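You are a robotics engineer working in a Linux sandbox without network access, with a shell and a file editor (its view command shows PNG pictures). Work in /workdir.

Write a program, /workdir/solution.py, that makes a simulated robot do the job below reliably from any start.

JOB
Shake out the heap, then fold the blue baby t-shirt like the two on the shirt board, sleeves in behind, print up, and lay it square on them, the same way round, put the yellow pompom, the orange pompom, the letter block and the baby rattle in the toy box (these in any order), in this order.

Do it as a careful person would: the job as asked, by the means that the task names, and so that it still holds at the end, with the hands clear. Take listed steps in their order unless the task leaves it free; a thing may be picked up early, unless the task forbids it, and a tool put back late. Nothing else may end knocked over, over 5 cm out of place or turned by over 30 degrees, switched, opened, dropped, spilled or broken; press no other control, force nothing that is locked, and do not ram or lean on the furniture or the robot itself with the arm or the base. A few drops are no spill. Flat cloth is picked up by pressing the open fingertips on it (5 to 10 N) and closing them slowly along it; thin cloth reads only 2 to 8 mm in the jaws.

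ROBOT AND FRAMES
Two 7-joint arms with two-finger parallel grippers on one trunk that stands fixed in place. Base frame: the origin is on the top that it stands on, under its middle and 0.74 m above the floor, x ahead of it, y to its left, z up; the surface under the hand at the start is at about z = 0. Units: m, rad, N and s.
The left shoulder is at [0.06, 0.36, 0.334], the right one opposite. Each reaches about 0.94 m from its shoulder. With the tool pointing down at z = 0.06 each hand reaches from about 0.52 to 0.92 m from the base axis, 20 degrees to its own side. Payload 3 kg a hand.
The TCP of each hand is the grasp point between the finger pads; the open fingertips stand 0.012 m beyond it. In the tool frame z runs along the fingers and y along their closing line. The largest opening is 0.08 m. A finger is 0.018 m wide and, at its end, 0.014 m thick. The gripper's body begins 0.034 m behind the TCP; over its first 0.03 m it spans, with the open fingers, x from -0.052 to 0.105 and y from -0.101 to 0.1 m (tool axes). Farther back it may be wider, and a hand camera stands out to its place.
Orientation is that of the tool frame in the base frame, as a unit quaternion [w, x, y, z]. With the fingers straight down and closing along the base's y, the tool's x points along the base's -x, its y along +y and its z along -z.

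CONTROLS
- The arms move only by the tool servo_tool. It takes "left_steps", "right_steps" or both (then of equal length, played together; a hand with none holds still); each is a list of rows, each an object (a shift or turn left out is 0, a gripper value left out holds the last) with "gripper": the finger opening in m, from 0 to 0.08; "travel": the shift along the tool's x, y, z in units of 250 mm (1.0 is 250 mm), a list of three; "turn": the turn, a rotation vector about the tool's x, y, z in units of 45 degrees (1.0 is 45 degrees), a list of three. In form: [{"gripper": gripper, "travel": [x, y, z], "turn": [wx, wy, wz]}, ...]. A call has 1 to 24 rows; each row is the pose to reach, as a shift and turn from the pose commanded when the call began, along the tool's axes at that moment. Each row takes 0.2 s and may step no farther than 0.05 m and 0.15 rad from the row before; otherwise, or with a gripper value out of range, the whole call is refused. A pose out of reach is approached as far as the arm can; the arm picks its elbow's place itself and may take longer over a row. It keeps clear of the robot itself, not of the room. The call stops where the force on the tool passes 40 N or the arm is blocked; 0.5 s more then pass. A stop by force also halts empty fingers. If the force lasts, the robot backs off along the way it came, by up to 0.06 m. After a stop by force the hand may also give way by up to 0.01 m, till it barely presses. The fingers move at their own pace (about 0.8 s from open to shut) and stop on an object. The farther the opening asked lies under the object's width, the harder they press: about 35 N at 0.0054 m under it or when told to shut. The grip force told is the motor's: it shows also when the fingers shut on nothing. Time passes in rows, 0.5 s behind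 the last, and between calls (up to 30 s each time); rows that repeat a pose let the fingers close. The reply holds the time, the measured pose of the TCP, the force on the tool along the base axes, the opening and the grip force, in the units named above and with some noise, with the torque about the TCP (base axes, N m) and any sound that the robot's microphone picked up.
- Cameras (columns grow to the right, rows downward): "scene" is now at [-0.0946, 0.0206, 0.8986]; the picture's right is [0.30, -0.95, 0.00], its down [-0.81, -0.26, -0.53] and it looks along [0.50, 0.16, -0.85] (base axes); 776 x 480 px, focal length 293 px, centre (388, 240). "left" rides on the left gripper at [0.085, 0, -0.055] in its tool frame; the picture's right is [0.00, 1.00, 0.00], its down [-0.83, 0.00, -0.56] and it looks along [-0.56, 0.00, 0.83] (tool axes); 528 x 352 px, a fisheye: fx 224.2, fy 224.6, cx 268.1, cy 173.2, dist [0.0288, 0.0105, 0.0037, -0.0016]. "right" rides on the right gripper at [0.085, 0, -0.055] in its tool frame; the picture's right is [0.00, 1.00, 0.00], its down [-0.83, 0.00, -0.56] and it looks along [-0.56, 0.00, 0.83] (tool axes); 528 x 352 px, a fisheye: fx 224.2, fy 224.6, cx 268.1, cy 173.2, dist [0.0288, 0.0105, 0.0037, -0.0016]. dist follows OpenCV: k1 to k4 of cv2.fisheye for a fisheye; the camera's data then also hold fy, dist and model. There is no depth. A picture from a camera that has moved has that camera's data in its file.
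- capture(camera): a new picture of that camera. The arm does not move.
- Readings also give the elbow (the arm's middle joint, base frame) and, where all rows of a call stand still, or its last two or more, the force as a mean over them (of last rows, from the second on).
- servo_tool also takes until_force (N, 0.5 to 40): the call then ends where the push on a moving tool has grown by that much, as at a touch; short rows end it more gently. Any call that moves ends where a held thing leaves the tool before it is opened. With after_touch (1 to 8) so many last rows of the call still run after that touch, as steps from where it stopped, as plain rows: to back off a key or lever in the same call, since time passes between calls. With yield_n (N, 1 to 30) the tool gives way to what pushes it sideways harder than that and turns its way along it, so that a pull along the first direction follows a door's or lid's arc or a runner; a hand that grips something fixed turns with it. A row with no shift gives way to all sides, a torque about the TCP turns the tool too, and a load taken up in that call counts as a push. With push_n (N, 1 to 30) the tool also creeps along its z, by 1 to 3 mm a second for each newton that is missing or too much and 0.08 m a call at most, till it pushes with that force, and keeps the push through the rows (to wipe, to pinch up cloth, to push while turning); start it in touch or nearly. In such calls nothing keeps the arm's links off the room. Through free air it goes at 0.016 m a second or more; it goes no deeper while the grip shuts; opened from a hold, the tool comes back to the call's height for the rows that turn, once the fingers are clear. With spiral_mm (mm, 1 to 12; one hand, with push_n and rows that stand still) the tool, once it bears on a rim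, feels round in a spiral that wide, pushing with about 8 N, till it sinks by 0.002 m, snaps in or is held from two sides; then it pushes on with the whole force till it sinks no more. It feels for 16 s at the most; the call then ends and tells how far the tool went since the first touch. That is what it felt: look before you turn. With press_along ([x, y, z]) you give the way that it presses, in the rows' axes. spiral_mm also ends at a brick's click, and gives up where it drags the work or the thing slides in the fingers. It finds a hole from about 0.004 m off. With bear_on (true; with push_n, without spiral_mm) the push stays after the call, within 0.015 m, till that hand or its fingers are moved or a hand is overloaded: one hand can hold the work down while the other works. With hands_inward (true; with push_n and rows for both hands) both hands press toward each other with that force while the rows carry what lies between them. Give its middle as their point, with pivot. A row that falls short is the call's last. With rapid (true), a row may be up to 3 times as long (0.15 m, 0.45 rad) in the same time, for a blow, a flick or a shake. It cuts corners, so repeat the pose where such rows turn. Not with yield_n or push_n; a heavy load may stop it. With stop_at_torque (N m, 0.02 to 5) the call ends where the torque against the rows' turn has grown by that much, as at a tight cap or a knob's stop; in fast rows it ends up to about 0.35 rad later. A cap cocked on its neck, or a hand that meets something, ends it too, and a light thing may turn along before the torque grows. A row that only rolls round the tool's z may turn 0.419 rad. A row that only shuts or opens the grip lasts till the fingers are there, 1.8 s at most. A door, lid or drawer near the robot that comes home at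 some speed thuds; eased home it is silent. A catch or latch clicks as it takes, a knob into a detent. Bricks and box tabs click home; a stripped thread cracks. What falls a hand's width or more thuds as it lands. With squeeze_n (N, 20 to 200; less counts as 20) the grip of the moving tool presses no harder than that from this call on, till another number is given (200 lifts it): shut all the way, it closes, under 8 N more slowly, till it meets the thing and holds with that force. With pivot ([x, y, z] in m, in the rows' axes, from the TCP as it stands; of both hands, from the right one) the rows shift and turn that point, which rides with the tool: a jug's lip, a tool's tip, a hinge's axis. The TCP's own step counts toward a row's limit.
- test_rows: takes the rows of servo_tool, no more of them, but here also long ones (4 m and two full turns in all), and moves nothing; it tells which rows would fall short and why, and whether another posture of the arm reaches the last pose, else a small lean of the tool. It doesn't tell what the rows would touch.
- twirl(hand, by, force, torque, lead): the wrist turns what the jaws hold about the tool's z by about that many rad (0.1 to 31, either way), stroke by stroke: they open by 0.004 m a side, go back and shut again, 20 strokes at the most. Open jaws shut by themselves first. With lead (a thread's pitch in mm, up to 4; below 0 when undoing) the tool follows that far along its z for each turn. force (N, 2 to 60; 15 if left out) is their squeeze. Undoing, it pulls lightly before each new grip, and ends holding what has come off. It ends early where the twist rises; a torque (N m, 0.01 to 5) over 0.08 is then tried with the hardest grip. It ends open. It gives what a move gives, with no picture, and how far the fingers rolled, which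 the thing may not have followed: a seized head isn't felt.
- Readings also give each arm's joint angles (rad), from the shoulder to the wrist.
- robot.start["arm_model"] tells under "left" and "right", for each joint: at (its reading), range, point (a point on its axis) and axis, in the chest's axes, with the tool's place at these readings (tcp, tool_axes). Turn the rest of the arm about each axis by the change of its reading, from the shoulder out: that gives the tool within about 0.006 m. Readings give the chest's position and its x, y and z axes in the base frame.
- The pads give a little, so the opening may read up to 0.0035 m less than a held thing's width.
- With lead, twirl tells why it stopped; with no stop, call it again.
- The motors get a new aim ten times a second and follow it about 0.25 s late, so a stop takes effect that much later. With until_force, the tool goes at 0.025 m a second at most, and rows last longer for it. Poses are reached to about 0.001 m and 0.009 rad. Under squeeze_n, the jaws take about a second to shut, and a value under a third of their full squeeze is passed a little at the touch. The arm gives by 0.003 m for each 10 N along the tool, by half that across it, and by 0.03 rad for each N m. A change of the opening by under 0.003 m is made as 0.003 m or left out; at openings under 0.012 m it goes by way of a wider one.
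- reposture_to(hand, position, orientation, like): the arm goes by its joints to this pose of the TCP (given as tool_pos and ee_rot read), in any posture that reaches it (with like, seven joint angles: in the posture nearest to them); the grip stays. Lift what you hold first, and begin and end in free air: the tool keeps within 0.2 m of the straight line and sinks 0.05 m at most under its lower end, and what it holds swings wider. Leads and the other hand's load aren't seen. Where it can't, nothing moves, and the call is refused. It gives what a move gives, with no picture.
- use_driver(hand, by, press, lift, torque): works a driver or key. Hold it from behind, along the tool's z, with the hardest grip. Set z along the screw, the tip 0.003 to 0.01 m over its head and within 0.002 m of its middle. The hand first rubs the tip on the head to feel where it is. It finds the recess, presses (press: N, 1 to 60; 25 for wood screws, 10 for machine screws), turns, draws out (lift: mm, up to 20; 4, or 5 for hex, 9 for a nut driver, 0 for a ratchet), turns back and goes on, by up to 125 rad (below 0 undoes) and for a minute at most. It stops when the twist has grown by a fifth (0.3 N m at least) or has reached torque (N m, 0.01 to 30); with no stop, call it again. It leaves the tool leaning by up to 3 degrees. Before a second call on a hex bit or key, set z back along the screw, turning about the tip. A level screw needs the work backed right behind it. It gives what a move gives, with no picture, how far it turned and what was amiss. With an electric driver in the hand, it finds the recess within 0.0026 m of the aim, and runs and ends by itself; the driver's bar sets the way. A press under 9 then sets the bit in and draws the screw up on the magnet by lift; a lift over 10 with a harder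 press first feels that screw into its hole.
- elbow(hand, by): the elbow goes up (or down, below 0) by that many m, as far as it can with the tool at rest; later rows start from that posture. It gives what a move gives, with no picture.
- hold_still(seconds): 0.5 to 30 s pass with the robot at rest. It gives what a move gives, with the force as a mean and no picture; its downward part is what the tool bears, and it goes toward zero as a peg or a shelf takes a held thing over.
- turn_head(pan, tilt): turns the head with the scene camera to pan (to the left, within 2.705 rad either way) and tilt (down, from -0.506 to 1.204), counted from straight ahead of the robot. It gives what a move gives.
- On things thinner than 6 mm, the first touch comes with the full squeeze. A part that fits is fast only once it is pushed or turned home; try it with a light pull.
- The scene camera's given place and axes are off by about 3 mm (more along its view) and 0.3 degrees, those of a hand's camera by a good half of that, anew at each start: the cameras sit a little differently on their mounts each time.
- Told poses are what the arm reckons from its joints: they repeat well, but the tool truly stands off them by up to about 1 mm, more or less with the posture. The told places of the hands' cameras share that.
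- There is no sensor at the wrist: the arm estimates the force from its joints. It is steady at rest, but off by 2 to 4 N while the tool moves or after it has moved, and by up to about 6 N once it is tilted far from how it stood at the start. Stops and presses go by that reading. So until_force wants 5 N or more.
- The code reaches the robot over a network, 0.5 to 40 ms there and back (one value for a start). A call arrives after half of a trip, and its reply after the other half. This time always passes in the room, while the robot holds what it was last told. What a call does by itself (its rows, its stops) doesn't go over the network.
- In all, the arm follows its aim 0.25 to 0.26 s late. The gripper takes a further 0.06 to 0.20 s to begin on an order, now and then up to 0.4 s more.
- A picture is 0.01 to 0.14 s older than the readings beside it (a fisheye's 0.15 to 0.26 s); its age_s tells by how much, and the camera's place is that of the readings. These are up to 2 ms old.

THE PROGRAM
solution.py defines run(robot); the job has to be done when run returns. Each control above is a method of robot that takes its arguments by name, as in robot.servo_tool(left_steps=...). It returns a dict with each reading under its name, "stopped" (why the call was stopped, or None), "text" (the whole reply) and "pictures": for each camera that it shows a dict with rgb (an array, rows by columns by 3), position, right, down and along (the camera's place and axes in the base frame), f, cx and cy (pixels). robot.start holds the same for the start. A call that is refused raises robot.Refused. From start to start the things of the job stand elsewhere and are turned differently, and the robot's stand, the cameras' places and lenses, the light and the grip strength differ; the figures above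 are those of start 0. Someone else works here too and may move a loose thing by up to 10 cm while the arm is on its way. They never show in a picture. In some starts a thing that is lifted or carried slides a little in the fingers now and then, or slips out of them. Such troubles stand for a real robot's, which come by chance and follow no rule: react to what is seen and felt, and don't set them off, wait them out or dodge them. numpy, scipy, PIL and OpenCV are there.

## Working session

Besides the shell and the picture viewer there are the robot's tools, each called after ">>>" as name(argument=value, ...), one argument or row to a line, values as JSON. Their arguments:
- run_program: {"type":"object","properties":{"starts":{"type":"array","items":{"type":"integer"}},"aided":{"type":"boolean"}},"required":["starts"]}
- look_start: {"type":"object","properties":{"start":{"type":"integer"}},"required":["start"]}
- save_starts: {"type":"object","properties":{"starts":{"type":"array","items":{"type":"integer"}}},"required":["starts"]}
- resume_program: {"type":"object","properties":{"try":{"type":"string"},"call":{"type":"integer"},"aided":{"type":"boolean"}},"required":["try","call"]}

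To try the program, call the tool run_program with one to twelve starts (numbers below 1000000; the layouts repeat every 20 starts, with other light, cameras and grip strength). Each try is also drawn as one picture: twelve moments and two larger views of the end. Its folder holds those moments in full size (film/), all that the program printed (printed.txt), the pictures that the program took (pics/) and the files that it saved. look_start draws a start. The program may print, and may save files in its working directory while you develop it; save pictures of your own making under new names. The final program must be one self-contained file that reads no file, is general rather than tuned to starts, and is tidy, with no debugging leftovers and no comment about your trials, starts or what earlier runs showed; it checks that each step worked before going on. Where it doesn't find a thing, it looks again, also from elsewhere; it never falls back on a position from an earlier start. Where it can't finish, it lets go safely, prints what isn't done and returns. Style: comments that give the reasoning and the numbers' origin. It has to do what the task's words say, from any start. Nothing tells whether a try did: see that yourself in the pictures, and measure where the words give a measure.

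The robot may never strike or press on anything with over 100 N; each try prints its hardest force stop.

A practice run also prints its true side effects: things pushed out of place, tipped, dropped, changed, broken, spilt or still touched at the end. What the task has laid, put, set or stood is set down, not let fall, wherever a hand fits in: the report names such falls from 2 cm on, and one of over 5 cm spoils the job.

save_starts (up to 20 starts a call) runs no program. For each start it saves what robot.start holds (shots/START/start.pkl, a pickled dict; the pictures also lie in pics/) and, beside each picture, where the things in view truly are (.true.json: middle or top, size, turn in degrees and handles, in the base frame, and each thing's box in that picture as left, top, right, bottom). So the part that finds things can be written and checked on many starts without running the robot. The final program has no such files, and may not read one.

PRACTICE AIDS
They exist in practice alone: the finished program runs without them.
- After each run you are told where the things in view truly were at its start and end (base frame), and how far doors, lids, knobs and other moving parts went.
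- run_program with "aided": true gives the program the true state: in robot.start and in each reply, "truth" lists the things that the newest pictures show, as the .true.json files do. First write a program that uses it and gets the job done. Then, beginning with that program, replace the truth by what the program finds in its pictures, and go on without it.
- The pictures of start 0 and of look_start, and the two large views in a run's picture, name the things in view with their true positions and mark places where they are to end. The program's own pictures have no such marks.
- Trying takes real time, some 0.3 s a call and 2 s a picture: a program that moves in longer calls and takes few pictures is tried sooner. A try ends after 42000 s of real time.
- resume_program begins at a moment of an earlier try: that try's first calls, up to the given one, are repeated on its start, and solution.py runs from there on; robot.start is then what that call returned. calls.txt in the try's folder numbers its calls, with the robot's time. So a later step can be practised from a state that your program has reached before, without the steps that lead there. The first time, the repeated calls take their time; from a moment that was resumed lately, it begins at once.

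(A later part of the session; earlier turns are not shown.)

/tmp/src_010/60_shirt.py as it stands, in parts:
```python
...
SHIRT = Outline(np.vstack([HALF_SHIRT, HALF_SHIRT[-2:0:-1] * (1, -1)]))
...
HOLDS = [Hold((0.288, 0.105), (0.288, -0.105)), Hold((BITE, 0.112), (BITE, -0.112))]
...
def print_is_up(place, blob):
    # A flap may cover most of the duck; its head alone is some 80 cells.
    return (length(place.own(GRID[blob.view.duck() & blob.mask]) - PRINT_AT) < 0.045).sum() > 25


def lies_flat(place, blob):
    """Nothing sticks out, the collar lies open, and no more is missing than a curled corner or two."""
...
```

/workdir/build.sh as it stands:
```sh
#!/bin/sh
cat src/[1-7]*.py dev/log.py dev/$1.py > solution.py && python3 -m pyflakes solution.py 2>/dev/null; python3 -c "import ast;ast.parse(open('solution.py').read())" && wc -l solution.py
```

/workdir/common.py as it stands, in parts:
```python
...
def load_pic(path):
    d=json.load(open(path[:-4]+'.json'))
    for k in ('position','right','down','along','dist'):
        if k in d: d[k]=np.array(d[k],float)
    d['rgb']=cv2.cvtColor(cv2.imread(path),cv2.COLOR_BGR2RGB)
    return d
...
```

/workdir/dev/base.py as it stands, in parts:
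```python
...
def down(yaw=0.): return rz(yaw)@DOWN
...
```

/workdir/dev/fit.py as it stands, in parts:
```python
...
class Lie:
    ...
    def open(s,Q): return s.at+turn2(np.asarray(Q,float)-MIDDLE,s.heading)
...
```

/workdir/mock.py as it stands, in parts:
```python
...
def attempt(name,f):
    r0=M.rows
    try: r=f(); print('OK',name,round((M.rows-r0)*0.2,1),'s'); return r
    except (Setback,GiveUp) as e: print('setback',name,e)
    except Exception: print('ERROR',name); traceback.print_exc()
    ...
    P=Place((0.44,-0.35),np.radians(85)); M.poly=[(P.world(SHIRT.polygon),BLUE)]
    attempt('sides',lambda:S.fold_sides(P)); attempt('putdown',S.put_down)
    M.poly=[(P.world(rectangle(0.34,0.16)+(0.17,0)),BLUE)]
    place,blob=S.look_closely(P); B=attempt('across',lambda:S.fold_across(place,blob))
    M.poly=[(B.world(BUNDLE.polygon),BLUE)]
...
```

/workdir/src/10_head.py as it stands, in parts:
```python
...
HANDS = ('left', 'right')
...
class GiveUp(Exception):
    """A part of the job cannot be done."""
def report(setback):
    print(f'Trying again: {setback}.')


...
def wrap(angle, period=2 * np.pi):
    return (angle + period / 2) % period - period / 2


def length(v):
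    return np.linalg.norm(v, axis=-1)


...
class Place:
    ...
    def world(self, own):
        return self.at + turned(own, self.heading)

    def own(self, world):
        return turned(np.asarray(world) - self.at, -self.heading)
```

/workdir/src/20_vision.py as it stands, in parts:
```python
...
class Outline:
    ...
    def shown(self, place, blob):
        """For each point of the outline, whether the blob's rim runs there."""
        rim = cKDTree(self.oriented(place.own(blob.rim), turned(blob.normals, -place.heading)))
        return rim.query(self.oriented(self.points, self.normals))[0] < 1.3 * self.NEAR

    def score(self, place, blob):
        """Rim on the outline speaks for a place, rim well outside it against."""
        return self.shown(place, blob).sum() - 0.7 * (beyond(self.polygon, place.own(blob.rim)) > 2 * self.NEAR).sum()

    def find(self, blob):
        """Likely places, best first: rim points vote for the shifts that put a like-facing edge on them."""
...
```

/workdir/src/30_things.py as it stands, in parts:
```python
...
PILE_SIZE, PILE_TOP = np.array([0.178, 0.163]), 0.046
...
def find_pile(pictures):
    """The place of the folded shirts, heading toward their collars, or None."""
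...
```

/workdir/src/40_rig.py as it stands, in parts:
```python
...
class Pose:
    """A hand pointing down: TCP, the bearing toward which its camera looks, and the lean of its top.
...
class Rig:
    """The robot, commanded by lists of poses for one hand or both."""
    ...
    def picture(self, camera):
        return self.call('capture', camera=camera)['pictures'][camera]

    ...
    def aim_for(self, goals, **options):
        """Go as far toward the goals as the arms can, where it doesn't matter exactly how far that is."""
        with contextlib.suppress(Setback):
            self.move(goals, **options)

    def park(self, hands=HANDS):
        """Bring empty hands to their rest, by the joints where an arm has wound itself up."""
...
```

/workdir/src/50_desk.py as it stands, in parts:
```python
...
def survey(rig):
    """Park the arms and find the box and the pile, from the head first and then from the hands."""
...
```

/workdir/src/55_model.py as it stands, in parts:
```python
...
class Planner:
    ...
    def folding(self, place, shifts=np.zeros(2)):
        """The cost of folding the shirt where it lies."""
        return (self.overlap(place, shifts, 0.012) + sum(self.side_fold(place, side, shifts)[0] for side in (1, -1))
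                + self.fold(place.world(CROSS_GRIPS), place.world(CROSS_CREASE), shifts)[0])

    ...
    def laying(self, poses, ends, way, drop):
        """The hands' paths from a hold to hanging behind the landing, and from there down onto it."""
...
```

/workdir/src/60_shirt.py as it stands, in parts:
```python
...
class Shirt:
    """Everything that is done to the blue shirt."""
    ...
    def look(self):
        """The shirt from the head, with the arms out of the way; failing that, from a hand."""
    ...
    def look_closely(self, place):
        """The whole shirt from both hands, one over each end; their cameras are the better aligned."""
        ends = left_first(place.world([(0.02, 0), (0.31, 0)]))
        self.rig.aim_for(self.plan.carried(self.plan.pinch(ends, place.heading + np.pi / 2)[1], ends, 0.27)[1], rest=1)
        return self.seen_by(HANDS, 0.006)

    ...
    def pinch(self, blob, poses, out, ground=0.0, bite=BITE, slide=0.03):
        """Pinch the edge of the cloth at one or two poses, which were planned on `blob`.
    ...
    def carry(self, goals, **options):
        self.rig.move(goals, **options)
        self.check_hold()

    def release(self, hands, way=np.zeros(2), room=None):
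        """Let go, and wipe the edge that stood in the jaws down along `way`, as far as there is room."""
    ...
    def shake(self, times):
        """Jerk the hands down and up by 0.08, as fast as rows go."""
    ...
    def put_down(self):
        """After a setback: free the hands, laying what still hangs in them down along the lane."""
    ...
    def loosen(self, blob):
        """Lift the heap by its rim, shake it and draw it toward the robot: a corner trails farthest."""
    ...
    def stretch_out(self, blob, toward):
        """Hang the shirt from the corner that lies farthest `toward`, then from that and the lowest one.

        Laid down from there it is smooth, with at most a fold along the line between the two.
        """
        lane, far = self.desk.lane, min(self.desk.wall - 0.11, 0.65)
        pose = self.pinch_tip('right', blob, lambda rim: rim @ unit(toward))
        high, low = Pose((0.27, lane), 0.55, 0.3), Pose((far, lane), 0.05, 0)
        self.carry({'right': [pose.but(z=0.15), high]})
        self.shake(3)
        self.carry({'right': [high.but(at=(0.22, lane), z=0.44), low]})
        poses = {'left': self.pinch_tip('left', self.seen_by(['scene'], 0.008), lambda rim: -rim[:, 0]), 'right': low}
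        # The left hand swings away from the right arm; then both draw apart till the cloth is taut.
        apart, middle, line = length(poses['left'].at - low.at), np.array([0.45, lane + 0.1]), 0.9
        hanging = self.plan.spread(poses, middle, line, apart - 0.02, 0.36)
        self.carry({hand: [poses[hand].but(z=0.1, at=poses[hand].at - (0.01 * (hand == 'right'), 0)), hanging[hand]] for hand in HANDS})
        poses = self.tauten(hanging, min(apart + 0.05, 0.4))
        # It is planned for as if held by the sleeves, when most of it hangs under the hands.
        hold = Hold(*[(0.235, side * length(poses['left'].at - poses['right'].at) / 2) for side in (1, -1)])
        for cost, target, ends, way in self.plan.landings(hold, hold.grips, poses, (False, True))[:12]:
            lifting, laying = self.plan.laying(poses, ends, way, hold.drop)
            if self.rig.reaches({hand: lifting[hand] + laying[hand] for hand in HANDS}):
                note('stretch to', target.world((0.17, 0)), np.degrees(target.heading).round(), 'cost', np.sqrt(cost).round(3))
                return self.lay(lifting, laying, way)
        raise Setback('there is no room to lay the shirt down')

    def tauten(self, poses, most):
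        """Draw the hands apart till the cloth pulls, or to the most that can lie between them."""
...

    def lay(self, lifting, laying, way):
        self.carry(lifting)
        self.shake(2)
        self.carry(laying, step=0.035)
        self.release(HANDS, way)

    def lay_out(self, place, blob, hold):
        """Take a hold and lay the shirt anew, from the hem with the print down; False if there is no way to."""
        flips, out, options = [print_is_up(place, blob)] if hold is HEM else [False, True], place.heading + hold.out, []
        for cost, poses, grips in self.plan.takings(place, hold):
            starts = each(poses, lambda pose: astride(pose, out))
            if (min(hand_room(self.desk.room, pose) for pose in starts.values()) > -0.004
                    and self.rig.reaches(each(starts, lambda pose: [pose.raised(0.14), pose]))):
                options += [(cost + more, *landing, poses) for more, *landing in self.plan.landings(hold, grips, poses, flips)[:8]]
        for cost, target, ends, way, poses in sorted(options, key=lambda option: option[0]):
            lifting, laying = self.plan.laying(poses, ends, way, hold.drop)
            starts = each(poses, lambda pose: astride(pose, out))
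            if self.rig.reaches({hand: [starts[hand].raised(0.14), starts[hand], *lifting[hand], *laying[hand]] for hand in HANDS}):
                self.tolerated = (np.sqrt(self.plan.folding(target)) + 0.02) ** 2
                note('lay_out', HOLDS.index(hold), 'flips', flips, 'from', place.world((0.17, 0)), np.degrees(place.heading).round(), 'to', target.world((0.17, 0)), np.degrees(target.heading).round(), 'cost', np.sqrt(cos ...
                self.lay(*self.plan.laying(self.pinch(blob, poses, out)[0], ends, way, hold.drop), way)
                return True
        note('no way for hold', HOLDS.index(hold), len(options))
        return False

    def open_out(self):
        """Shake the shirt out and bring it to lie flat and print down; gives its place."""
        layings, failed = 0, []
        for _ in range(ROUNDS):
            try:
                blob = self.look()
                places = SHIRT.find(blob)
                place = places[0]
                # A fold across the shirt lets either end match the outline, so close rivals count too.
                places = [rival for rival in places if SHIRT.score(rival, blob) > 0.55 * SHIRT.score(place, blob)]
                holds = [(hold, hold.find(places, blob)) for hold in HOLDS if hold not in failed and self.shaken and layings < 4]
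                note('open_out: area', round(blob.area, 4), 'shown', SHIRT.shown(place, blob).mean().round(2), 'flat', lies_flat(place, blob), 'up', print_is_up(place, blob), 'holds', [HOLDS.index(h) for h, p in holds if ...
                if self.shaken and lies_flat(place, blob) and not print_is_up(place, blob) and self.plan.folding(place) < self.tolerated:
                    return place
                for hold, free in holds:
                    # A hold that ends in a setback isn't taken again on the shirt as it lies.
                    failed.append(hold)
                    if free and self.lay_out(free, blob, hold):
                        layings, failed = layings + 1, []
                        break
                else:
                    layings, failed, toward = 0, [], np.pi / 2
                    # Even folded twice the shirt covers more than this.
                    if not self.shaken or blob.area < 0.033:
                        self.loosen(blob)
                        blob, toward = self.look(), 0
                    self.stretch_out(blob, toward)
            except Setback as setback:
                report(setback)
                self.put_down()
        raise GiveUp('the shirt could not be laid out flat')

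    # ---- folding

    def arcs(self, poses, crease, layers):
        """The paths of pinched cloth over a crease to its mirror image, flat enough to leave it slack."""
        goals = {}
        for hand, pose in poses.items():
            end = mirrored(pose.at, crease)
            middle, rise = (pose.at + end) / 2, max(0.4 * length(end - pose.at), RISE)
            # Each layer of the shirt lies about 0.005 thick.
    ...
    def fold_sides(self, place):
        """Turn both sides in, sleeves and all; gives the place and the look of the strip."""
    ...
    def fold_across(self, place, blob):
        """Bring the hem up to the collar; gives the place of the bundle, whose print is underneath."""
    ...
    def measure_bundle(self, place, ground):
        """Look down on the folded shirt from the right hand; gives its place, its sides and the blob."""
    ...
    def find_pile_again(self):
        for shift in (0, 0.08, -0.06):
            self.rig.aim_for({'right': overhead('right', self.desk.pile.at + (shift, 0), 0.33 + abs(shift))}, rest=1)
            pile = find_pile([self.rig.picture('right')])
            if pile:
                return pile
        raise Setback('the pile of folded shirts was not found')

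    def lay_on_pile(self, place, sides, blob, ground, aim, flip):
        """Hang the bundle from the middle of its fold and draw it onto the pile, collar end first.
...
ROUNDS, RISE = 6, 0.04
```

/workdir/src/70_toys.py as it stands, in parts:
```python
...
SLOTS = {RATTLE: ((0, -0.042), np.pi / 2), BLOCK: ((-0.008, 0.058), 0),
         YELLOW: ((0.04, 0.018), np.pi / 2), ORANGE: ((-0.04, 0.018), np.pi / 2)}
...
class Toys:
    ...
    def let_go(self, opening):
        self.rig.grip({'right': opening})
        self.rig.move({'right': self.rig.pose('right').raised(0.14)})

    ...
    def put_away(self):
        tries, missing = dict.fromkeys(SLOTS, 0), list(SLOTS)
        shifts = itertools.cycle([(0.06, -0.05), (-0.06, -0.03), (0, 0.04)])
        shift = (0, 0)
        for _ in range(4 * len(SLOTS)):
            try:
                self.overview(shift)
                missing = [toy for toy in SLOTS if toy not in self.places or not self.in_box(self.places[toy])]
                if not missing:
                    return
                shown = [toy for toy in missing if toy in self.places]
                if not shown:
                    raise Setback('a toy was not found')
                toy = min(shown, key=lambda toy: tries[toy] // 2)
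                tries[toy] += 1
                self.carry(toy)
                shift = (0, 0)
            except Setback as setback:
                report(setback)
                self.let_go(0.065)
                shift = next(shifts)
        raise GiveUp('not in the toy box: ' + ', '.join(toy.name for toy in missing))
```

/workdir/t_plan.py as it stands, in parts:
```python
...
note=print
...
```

View /workdir/pics/a.png

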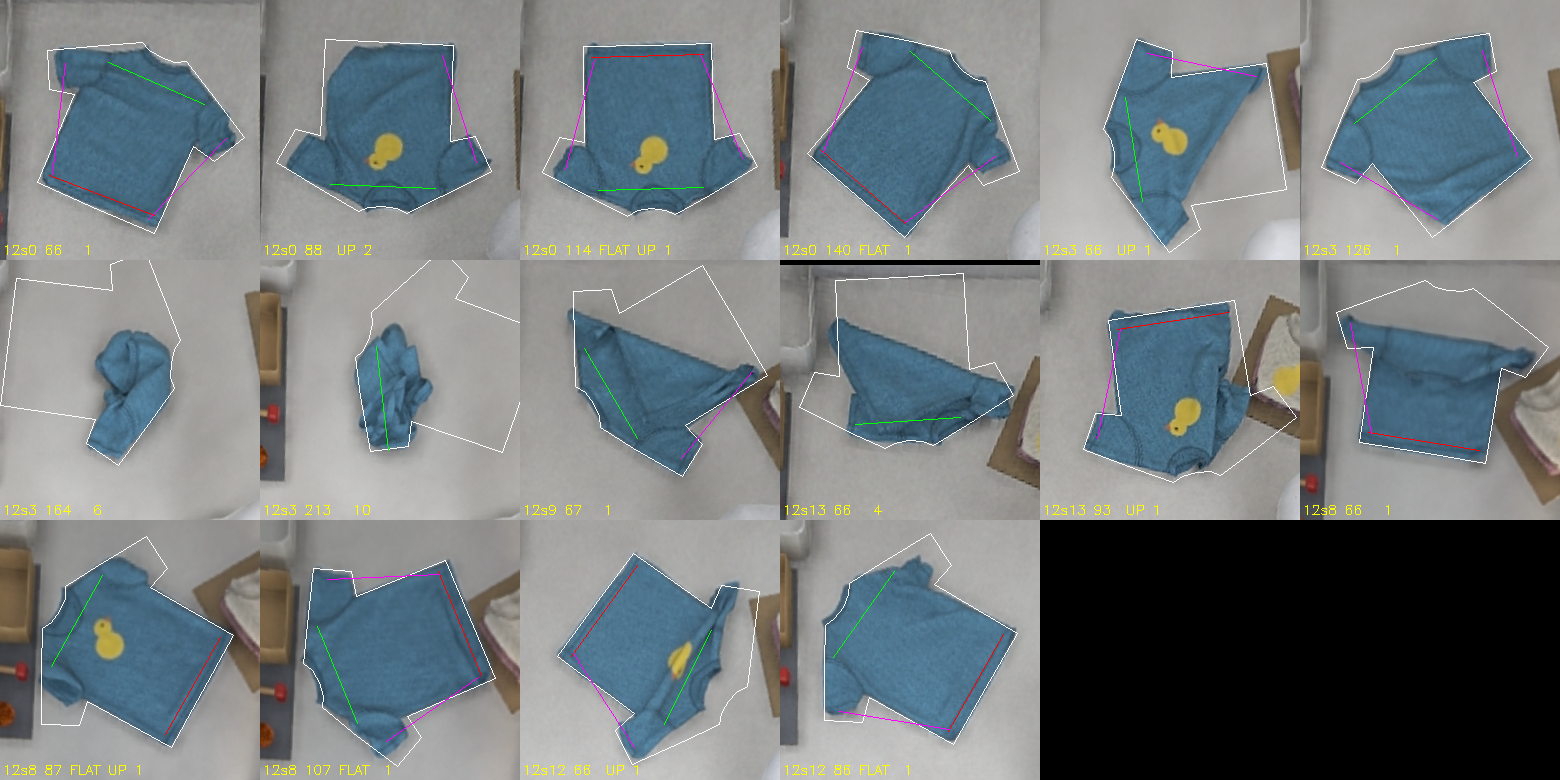

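```bash
cd /workdir; python3 - <<'E'
s=open('src/60_shirt.py').read()
a,b=s.index("    def lay(self"),s.index("    def lay_out")
s=s[:a]+'''    def lay(self, poses, ends, way, drop, width=0):
        """Lift the shirt, draw out pleats till the hands are `width` apart, shake it and lay it down."""
        lifting = self.plan.laying(poses, ends, way, drop)[0]
        self.carry(lifting)
        poses = self.tauten({hand: lifting[hand][-1] for hand in HANDS}, width)
        self.shake(2)
        self.carry(self.plan.laying(poses, ends, way, drop)[1], step=0.035)
        self.release(HANDS, way)

'''+s[b:]
s=s.replace("return self.lay(lifting, laying, way)","return self.lay(poses, ends, way, hold.drop)")
s=s.replace("self.lay(*self.plan.laying(self.pinch(blob, poses, out)[0], ends, way, hold.drop), way)","self.lay(self.pinch(blob, poses, out)[0], ends, way, hold.drop, length(ends[0] - ends[1]))")
a,b=s.index("    def open_out"),s.index("    # ---- folding")
s=s[:a]+'''    def open_out(self):
        """Shake the shirt out and bring it to lie flat and print down; gives its place."""
        taken, tried_at = [], dict.fromkeys(HOLDS, np.inf)
        for _ in range(ROUNDS):
            try:
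                blob = self.look()
                places = SHIRT.find(blob)
                place, flat = places[0], lies_flat(places[0], blob)
                # A fold across the shirt lets either end match the outline, so close rivals count too.
                places = [rival for rival in places if SHIRT.score(rival, blob) > 0.55 * SHIRT.score(place, blob)]
                note('open_out: area', round(blob.area, 4), 'shown', SHIRT.shown(place, blob).mean().round(2), 'flat', flat, 'up', print_is_up(place, blob), 'holds', [HOLDS.index(h) for h in HOLDS if h.find(places, blob)], 'cost', np.sqrt(self.plan.folding(place)).round(3), 'at', place.world((0.17, 0)), np.degrees(place.heading).round())
                if self.shaken and flat and not print_is_up(place, blob) and self.plan.folding(place) < self.tolerated:
                    return place
                # Even folded twice the shirt covers more than this.
                heaped = not self.shaken or blob.area < 0.035
                # A hold that has just left the shirt rumpled comes last; one that failed isn't taken on the same lie.
                for hold in [] if heaped or len(taken) > 4 else sorted(HOLDS, key=lambda hold: [hold] == taken[-1:] and not flat):
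                    free = length(blob.centre - tried_at[hold]) > 0.004 and hold.find(places, blob)
                    tried_at[hold] = blob.centre
                    if free and self.lay_out(free, blob, hold):
                        taken.append(hold)
                        break
                else:
                    taken = []
                    if heaped:
                        self.loosen(blob)
                        blob = self.look()
                    self.stretch_out(blob, 0 if heaped else np.pi / 2)
                tried_at = dict.fromkeys(HOLDS, np.inf)
            except Setback as setback:
                report(setback)
                self.put_down()
        raise GiveUp('the shirt could not be laid out flat')

'''+s[b:]
open('src/60_shirt.py','w').write(s)
s=open('src/70_toys.py').read()
s=s.replace("        shift = (0, 0)\n        for _ in range(4 * len(SLOTS)):","        shift = (0, 0)\n        self.rig.park()\n        for _ in range(4 * len(SLOTS)):")
s=s.replace("                self.let_go(0.065)\n","                self.let_go(0.065)\n                self.rig.park()\n")
open('src/70_toys.py','w').write(s)
s=open('mock.py').read()
s=s.replace("place,blob=S.look_closely(P); B=attempt('across',lambda:S.fold_across(place,blob))","place,blob=P,S.look_closely(P); B=attempt('across',lambda:S.fold_across(place,blob))")
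s=s.replace("    attempt('sides'","    attempt('open',S.open_out)\n    attempt('sides'")
open('mock.py','w').write(s)
E
cat > dev/e7.py <<'E'
import traceback
def run(robot):
    global RISE
    g=Rig(robot); d=survey(g); note('box',d.box.at,d.box.heading,'pile',d.pile.at,d.pile.heading,'lane',d.lane)
    S=Shirt(g,d)
    if LANE%20 in (3,9,12): RISE=0.055; note('HIGH RISE')
    try:
        place=S.open_out()
        note('STAGE sides')
        place,blob=S.fold_sides(place)
        note('STAGE across')
        place=S.fold_across(place,blob)
        g.park()
        note('STAGE pile')
        pile=S.find_pile_again()
        place,sides,blob=S.measure_bundle(place,0)
        S.lay_on_pile(place,sides,blob,0,pile,True)
        place,sides,blob=S.measure_bundle(pile,PILE_TOP)
        note('on pile',pile.own(place.at),np.degrees(wrap(place.heading-pile.heading)).round(1))
        g.aim_for({'right':Pose(pile.at+(-0.05,0.2),0.1,-np.pi/2+0.3,0.07)},rest=1); g.picture('right')
        g.park(); g.picture('scene')
    except Exception as e:
        note('FAILED',traceback.format_exc()[-600:])
        try: S.put_down()
        except Exception as e: note('put_down',e)
E
time python3 mock.py; python3 t_plan.py 0 2 5 8 9 13 16 18; python3 - <<'E'
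import glob
for f in sorted(glob.glob('src/[1-3]*.py')): exec(open(f).read())
import common as C
for f in ['012_start8/pics/158_right','012_start8/pics/160_right','012_start12/pics/138_right','012_start12/pics/141_right']+[glob.glob(f'runs/012_start{s}/pics/00[45]_scene.png')[0][5:-4] for s in (0,3,8,9,12,13)]:
    p=find_pile([C.load_pic('runs/'+f+'.png')]); print(f,p and (p.at.round(3),np.degrees(p.heading).round(1)))
E
```

```text
OK look 2.9 s
OK loosen 22.5 s
stretch to [ 0.56  -0.262] 350.0 cost 0.007
OK stretch 40.4 s
lay_out 0 flips [np.False_] from [ 0.441 -0.17 ] 130.0 to [ 0.4   -0.122] 110.0 cost 0.065 crossing [-50. -70.]
OK lay 23.4 s
True
no way for hold 1 0
OK lay 0.0 s
False
no way for hold 2 0
OK lay 0.0 s
False
lay_out 3 flips [False, True] from [ 0.441 -0.17 ] 130.0 to [ 0.38  -0.132] 120.0 cost 0.016 crossing [20. 50.]
OK lay 21.4 s
True
open_out: area 0.0985 shown 1.0 flat True up False holds [0, 1, 2, 3] cost 0.108 at [ 0.455 -0.181] 85.0
lay_out 0 flips [np.False_] from [ 0.455 -0.181] 85.0 to [ 0.4   -0.122] 110.0 cost 0.095 crossing [-95. -70.]
open_out: area 0.0985 shown 1.0 flat True up False holds [0, 1, 2, 3] cost 0.108 at [ 0.455 -0.181] 85.0
lay_out 0 flips [np.False_] from [ 0.455 -0.181] 85.0 to [ 0.4   -0.122] 110.0 cost 0.095 crossing [-95. -70.]
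open_out: area 0.0985 shown 1.0 flat True up False holds [0, 1, 2, 3] cost 0.108 at [ 0.455 -0.181] 85.0
lay_out 0 flips [np.False_] from [ 0.455 -0.181] 85.0 to [ 0.4   -0.122] 110.0 cost 0.095 crossing [-95. -70.]
open_out: area 0.0985 shown 1.0 flat True up False holds [0, 1, 2, 3] cost 0.108 at [ 0.455 -0.181] 85.0
lay_out 0 flips [np.False_] from [ 0.455 -0.181] 85.0 to [ 0.4   -0.122] 110.0 cost 0.095 crossing [-95. -70.]
open_out: area 0.0985 shown 1.0 flat True up False holds [0, 1, 2, 3] cost 0.108 at [ 0.455 -0.181] 85.0
lay_out 0 flips [np.False_] from [ 0.455 -0.181] 85.0 to [ 0.4   -0.122] 110.0 cost 0.095 crossing [-95. -70.]
open_out: area 0.0985 shown 1.0 flat True up False holds [0, 1, 2, 3] cost 0.108 at [ 0.455 -0.181] 85.0
stretch to [ 0.38  -0.242] 230.0 cost 0.01
setback open the shirt could not be laid out flat
side 1 edges [0.127 0.128 0.129 0.201 0.206] length [-0.     0.333]
setback sides a side of the shirt did not fold in straight
OK putdown 3.4 s
hem 0.00015243780499463438 -0.07952021849293137 0.07979387840818693
cross False (0.3, 0.3) [np.float64(0.002), np.float64(0.024)]
OK across 14.4 s
bundle [ 0.462 -0.102] 85.0 sides [0.171 0.162] fill 0.98
OK measure 2.3 s
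lay_on_pile lean 0 aim [ 0.449 -0.544] 3.0
OK pile 18.8 s
 0 lane -0.14 stretch 11 0.42,-0.24 240 | 38 0.40,-0.12 110 x -70 fold 32 re 16 | 66 0.46,-0.10  60 x  60 fold 55 re 20 11.5
 2 lane -0.03 stretch 20 0.46,-0.04  70 | 52 0.42,-0.04  60 x  60 fold 45 re 11 | 45 0.40,-0.05 110 x -70 fold 39 re  7 10.9
 5 lane -0.14 stretch 19 0.36,-0.25 240 | 51 0.40,-0.13 110 x -70 fold 40 re 25 | 85 0.40,-0.15 310 x -50 fold 72 re 36 11.7
 8 lane -0.04 stretch 26 0.56,-0.07 350 | 53 0.38,-0.05  60 x  60 fold 48 re 13 | 39 0.42,-0.06 110 x -70 fold 34 re  7 10.9
 9 lane -0.15 stretch 15 0.42,-0.26 240 | 43 0.40,-0.14 110 x -70 fold 36 re 25 | 74 0.46,-0.12  60 x  60 fold 63 re 29 10.2
13 lane -0.12 stretch 17 0.54,-0.10 340 | 30 0.42,-0.05  60 x  60 fold 27 re 11 | 32 0.42,-0.08 110 x -70 fold 30 re  6 11.1
16 lane -0.15 stretch 13 0.54,-0.18 340 | 50 0.42,-0.10  50 x  50 fold 45 re 10 | 32 0.42,-0.09 110 x -70 fold 26 re  6 10.4
18 lane -0.15 stretch 15 0.54,-0.24 340 | 74 0.46,-0.12  60 x  60 fold 63 re 29 | 53 0.40,-0.18 210 x  30 fold 46 re 14 10.7
012_start8/pics/158_right (array([ 0.451, -0.326]), np.float64(30.8))
012_start8/pics/160_right (array([ 0.45 , -0.324]), np.float64(30.9))
012_start12/pics/138_right (array([ 0.429, -0.458]), np.float64(12.0))
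012_start12/pics/141_right (array([ 0.428, -0.459]), np.float64(12.2))
012_start0/pics/004_scene (array([ 0.445, -0.543]), np.float64(1.5))
012_start3/pics/005_scene (array([ 0.477, -0.54 ]), np.float64(10.3))
012_start8/pics/004_scene (array([ 0.445, -0.314]), np.float64(30.8))
012_start9/pics/005_scene (array([ 0.441, -0.562]), np.float64(30.5))
012_start12/pics/005_scene (array([ 0.426, -0.459]), np.float64(11.9))
012_start13/pics/004_scene (array([ 0.466, -0.391]), np.float64(-23.9))
real	0m53.056s
user	0m51.083s
sys	0m0.492s
```

```bash
cd /workdir; ./build.sh e7
```

```text
1468 solution.py
```

>>> run_program(
  starts=[0,3,8,9,12,13],
  aided=true,
)

```text
start 0: the program ran to its end; ended at 240 s after 169 calls; force stops 0; side effects: none; picture: runs/014_start0/film.png
truly, at the start (base frame, m): blue baby t-shirt middle [0.462, -0.074, 0.03], its own corners (two of the hem, then the upper outer ends) [[0.477, -0.103, 0.001], [0.414, -0.128, 0.002], [0.385, -0.109, 0.001], [0.524, -0.022, 0.001]], the middle of its top edge [0.426, -0.087, 0.034], 22% lying open; pompom middle [0.229, 0.216, 0.028], turned 178.0 degrees; toy box top [0.472, 0.168, 0.01], turned -92.0 degrees; pompom middle [0.245, 0.13, 0.028], turned -92.0 degrees; letter block middle [0.339, 0.235, 0.024], turned -84.0 degrees; baby rattle middle [0.335, 0.131, 0.021], turned -98.0 degrees; light switch rocker middle [0.786, 0.4, 0.453], turned to 7.0 degrees (shut -7.0, open 7.0); toy box middle [0.472, 0.168, 0.031], turned -92.0 degrees; toy board middle [0.382, 0.171, 0.003], turned -92.0 degrees; sewing tub middle [0.678, 0.201, 0.035], turned -90.0 degrees
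truly, at the end (base frame, m): blue baby t-shirt middle [0.466, -0.543, 0.062], its own corners (two of the hem, then the upper outer ends) [[0.522, -0.502, 0.048], [0.506, -0.56, 0.05], [0.507, -0.513, 0.076], [0.514, -0.505, 0.066]], the middle of its top edge [0.543, -0.564, 0.032], 30% lying open; pompom middle [0.229, 0.216, 0.028], turned 178.0 degrees; toy box top [0.472, 0.168, 0.01], turned -92.0 degrees; pompom middle [0.245, 0.13, 0.028], turned -92.0 degrees; letter block middle [0.339, 0.235, 0.024], turned -84.0 degrees; baby rattle middle [0.335, 0.131, 0.021], turned -98.0 degrees; folded baby t-shirt middle [0.449, -0.544, 0.036], turned -87.0 degrees; folded baby t-shirt middle [0.456, -0.542, 0.016], turned -89.0 degrees; shirt board middle [0.453, -0.541, 0.003], turned -88.0 degrees; toy board middle [0.382, 0.171, 0.003], turned -92.0 degrees; toy box middle [0.472, 0.168, 0.031], turned -92.0 degrees; light switch rocker middle [0.786, 0.4, 0.453], turned to 7.0 degrees (shut -7.0, open 7.0); sewing tub middle [0.678, 0.201, 0.035], turned -90.0 degrees
truly, parts that move: light switch rocker turns from -7 (shut) to 7 (open) degrees: 7 at the start, 7 to 7 on the way, 7 at the end

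start 3: the program ran to its end; ended at 287 s after 158 calls; force stops 0; side effects: none; picture: runs/014_start3/film.png
truly, at the start (base frame, m): blue baby t-shirt middle [0.446, -0.085, 0.03], its own corners (two of the hem, then the upper outer ends) [[0.431, -0.057, 0.001], [0.494, -0.032, 0.002], [0.523, -0.051, 0.001], [0.384, -0.138, 0.002]], the middle of its top edge [0.482, -0.073, 0.034], 22% lying open; pompom middle [0.243, 0.236, 0.028], turned -91.0 degrees; toy box top [0.467, 0.184, 0.01], turned -91.0 degrees; pompom middle [0.242, 0.141, 0.028], turned -91.0 degrees; letter block middle [0.333, 0.248, 0.024], turned -83.0 degrees; baby rattle middle [0.332, 0.144, 0.021], turned -97.0 degrees; toy box middle [0.467, 0.184, 0.031], turned -91.0 degrees; sewing tub middle [0.677, 0.201, 0.035], turned -90.0 degrees; toy board middle [0.377, 0.185, 0.003], turned -91.0 degrees; light switch rocker middle [0.785, 0.4, 0.453], turned to 7.0 degrees (shut -7.0, open 7.0)
truly, at the end (base frame, m): blue baby t-shirt middle [0.455, -0.1, 0.004], its own corners (two of the hem, then the upper outer ends) [[0.262, -0.198, 0.01], [0.485, -0.313, 0.007], [0.671, -0.116, 0.007], [0.323, 0.066, 0.006]], the middle of its top edge [0.524, 0.039, 0.002], 98% lying open; pompom middle [0.243, 0.236, 0.028], turned -91.0 degrees; toy box top [0.467, 0.184, 0.01], turned -91.0 degrees; pompom middle [0.242, 0.141, 0.028], turned -91.0 degrees; letter block middle [0.333, 0.248, 0.024], turned -83.0 degrees; baby rattle middle [0.332, 0.144, 0.021], turned -97.0 degrees; folded baby t-shirt middle [0.483, -0.539, 0.036], turned -79.0 degrees; folded baby t-shirt middle [0.489, -0.532, 0.016], turned -80.0 degrees; shirt board middle [0.486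, -0.536, 0.003], turned -79.0 degrees; toy box middle [0.467, 0.184, 0.031], turned -91.0 degrees; toy board middle [0.377, 0.185, 0.003], turned -91.0 degrees; light switch rocker middle [0.785, 0.4, 0.453], turned to 7.0 degrees (shut -7.0, open 7.0); sewing tub middle [0.677, 0.201, 0.035], turned -90.0 degrees
truly, parts that move: light switch rocker turns from -7 (shut) to 7 (open) degrees: 7 at the start, 7 to 7 on the way, 7 at the end

start 8: the program ran to its end; ended at 288 s after 162 calls; force stops 0; side effects: none; picture: runs/014_start8/film.png
truly, at the start (base frame, m): blue baby t-shirt middle [0.446, 0.015, 0.03], its own corners (two of the hem, then the upper outer ends) [[0.431, 0.043, 0.001], [0.494, 0.068, 0.002], [0.523, 0.049, 0.001], [0.384, -0.038, 0.001]], the middle of its top edge [0.482, 0.027, 0.034], 22% lying open; pompom middle [0.237, 0.314, 0.028], turned 110.0 degrees; toy box top [0.471, 0.235, 0.01], turned -93.0 degrees; pompom middle [0.244, 0.201, 0.028], turned -93.0 degrees; letter block middle [0.339, 0.304, 0.024], turned -85.0 degrees; baby rattle middle [0.334, 0.2, 0.021], turned -99.0 degrees; toy box middle [0.471, 0.235, 0.031], turned -93.0 degrees; toy board middle [0.381, 0.239, 0.003], turned -93.0 degrees; sewing tub middle [0.68, 0.274, 0.035], turned -89.0 degrees; light switch rocker middle [0.785, 0.5, 0.453], turned to 7.0 degrees (shut -7.0, open 7.0)
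truly, at the end (base frame, m): blue baby t-shirt middle [0.605, -0.06, 0.011], its own corners (two of the hem, then the upper outer ends) [[0.455, -0.082, 0.007], [0.585, -0.274, 0.002], [0.588, -0.025, 0.027], [0.625, 0.116, 0.006]], the middle of its top edge [0.649, 0.048, 0.002], 48% lying open; pompom middle [0.237, 0.314, 0.028], turned 110.0 degrees; toy box top [0.471, 0.235, 0.01], turned -93.0 degrees; pompom middle [0.244, 0.201, 0.028], turned -93.0 degrees; letter block middle [0.339, 0.304, 0.024], turned -85.0 degrees; baby rattle middle [0.334, 0.2, 0.021], turned -99.0 degrees; toy box middle [0.471, 0.235, 0.031], turned -93.0 degrees; toy board middle [0.381, 0.239, 0.003], turned -93.0 degrees; folded baby t-shirt middle [0.46, -0.337, 0.036], turned -55.0 degrees; folded baby t-shirt middle [0.456, -0.325, 0.016], turned -60.0 degrees; shirt board middle [0.453, -0.322, 0.003], turned -59.0 degrees; sewing tub middle [0.68, 0.274, 0.035], turned -89.0 degrees
truly, parts that move: light switch rocker turns from -7 (shut) to 7 (open) degrees: 7 at the start, 7 to 7 on the way, 7 at the end

start 9: the program ran to its end; ended at 258 s after 173 calls; force stops 1, the hardest at 47 N; side effects: none; picture: runs/014_start9/film.png
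truly, at the start (base frame, m): blue baby t-shirt middle [0.446, -0.085, 0.03], its own corners (two of the hem, then the upper outer ends) [[0.431, -0.057, 0.001], [0.494, -0.032, 0.002], [0.523, -0.051, 0.001], [0.384, -0.138, 0.002]], the middle of its top edge [0.482, -0.073, 0.034], 22% lying open; pompom middle [0.254, 0.205, 0.028], turned -90.0 degrees; toy box top [0.479, 0.155, 0.01], turned -90.0 degrees; pompom middle [0.268, 0.119, 0.028], turned -70.0 degrees; letter block middle [0.334, 0.231, 0.024], turned 39.0 degrees; baby rattle middle [0.344, 0.113, 0.021], turned -96.0 degrees; light switch rocker middle [0.785, 0.4, 0.453], turned to 7.0 degrees (shut -7.0, open 7.0); toy box middle [0.479, 0.155, 0.031], turned -90.0 degrees; toy board middle [0.389, 0.155, 0.003], turned -90.0 degrees; sewing tub middle [0.679, 0.18, 0.035], turned -90.0 degrees
truly, at the end (base frame, m): blue baby t-shirt middle [0.456, -0.555, 0.063], its own corners (two of the hem, then the upper outer ends) [[0.447, -0.457, 0.024], [0.493, -0.571, 0.053], [0.475, -0.504, 0.069], [0.516, -0.481, 0.027]], the middle of its top edge [0.523, -0.514, 0.038], 28% lying open; pompom middle [0.254, 0.205, 0.028], turned -90.0 degrees; toy box top [0.479, 0.155, 0.01], turned -90.0 degrees; pompom middle [0.268, 0.119, 0.028], turned -70.0 degrees; letter block middle [0.334, 0.231, 0.024], turned 39.0 degrees; baby rattle middle [0.344, 0.113, 0.021], turned -96.0 degrees; folded baby t-shirt middle [0.444, -0.567, 0.036], turned -59.0 degrees; folded baby t-shirt middle [0.447, -0.563, 0.016], turned -60.0 degrees; shirt board middle [0.446, -0.563, 0.003], turned -60.0 degrees; toy board middle [0.389, 0.155, 0.003], turned -90.0 degrees; toy box middle [0.479, 0.155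, 0.031], turned -90.0 degrees; light switch rocker middle [0.785, 0.4, 0.453], turned to 7.0 degrees (shut -7.0, open 7.0); sewing tub middle [0.679, 0.18, 0.035], turned -90.0 degrees
truly, parts that move: light switch rocker turns from -7 (shut) to 7 (open) degrees: 7 at the start, 7 to 7 on the way, 7 at the end

start 12: the program ran to its end; ended at 129 s after 79 calls; force stops 0; side effects: none; picture: runs/014_start12/film.png
truly, at the start (base frame, m): blue baby t-shirt middle [0.442, 0.017, 0.034], its own corners (two of the hem, then the upper outer ends) [[0.403, 0.064, 0.002], [0.418, 0.035, 0.002], [0.391, -0.062, 0.006], [0.532, 0.055, 0.001]], the middle of its top edge [0.485, -0.063, 0.007], 23% lying open; pompom middle [0.252, 0.319, 0.028], turned -90.0 degrees; toy box top [0.478, 0.271, 0.01], turned -90.0 degrees; pompom middle [0.234, 0.244, 0.028], turned -90.0 degrees; letter block middle [0.342, 0.332, 0.024], turned -82.0 degrees; baby rattle middle [0.343, 0.228, 0.021], turned -96.0 degrees; light switch rocker middle [0.785, 0.5, 0.453], turned to 7.0 degrees (shut -7.0, open 7.0); toy box middle [0.478, 0.271, 0.031], turned -90.0 degrees; toy board middle [0.388, 0.27, 0.003], turned -90.0 degrees; sewing tub middle [0.679, 0.28, 0.035], turned -90.0 degrees
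truly, at the end (base frame, m): blue baby t-shirt middle [0.398, -0.06, 0.006], its own corners (two of the hem, then the upper outer ends) [[0.391, -0.27, 0.012], [0.189, -0.121, 0.007], [0.376, 0.096, 0.019], [0.582, -0.091, 0.003]], the middle of its top edge [0.494, 0.07, 0.002], 89% lying open; pompom middle [0.252, 0.319, 0.028], turned -90.0 degrees; toy box top [0.478, 0.271, 0.01], turned -90.0 degrees; pompom middle [0.234, 0.244, 0.028], turned -90.0 degrees; letter block middle [0.342, 0.332, 0.024], turned -82.0 degrees; baby rattle middle [0.343, 0.228, 0.021], turned -96.0 degrees; folded baby t-shirt middle [0.428, -0.46, 0.036], turned -77.0 degrees; folded baby t-shirt middle [0.434, -0.452, 0.016], turned -78.0 degrees; shirt board middle [0.431, -0.457, 0.003], turned -78.0 degrees; toy board middle [0.388, 0.27, 0.003], turned -90.0 degrees; toy box middle [0.478, 0.271, 0.031], turned -90.0 degrees; sewing tub middle [0.679, 0.28, 0.035], turned -90.0 degrees
truly, parts that move: light switch rocker turns from -7 (shut) to 7 (open) degrees: 7 at the start, 7 to 7 on the way, 7 at the end

start 13: the program ran to its end; ended at 237 s after 171 calls; force stops 1, the hardest at 48 N; side effects: none; picture: runs/014_start13/film.png
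truly, at the start (base frame, m): blue baby t-shirt middle [0.462, 0.026, 0.03], its own corners (two of the hem, then the upper outer ends) [[0.477, -0.003, 0.001], [0.414, -0.028, 0.002], [0.385, -0.009, 0.001], [0.524, 0.078, 0.001]], the middle of its top edge [0.426, 0.013, 0.034], 22% lying open; pompom middle [0.255, 0.307, 0.028], turned 132.0 degrees; toy box top [0.465, 0.247, 0.01], turned -92.0 degrees; pompom middle [0.239, 0.211, 0.028], turned -92.0 degrees; letter block middle [0.332, 0.314, 0.024], turned -84.0 degrees; baby rattle middle [0.329, 0.21, 0.021], turned -98.0 degrees; sewing tub middle [0.674, 0.234, 0.035], turned -89.0 degrees; toy box middle [0.465, 0.247, 0.031], turned -92.0 degrees; light switch rocker middle [0.786, 0.5, 0.453], turned to 7.0 degrees (shut -7.0, open 7.0); toy board middle [0.375, 0.251, 0.003], turned -92.0 degrees
truly, at the end (base frame, m): blue baby t-shirt middle [0.467, -0.394, 0.063], its own corners (two of the hem, then the upper outer ends) [[0.554, -0.343, 0.053], [0.491, -0.422, 0.052], [0.506, -0.416, 0.06], [0.478, -0.426, 0.071]], the middle of its top edge [0.54, -0.447, 0.048], 28% lying open; pompom middle [0.255, 0.307, 0.028], turned 132.0 degrees; toy box top [0.465, 0.247, 0.01], turned -92.0 degrees; pompom middle [0.239, 0.211, 0.028], turned -92.0 degrees; letter block middle [0.332, 0.314, 0.024], turned -84.0 degrees; baby rattle middle [0.329, 0.21, 0.021], turned -98.0 degrees; folded baby t-shirt middle [0.467, -0.393, 0.036], turned -113.0 degrees; toy box middle [0.465, 0.247, 0.031], turned -92.0 degrees; toy board middle [0.375, 0.251, 0.003], turned -92.0 degrees; folded baby t-shirt middle [0.471, -0.4, 0.016], turned -114.0 degrees; shirt board middle [0.471, -0.392, 0.003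], turned -113.0 degrees; sewing tub middle [0.681, 0.25, 0.035], turned -90.0 degrees
truly, parts that move: light switch rocker turns from -7 (shut) to 7 (open) degrees: 7 at the start, 7 to 7 on the way, 7 at the end
```

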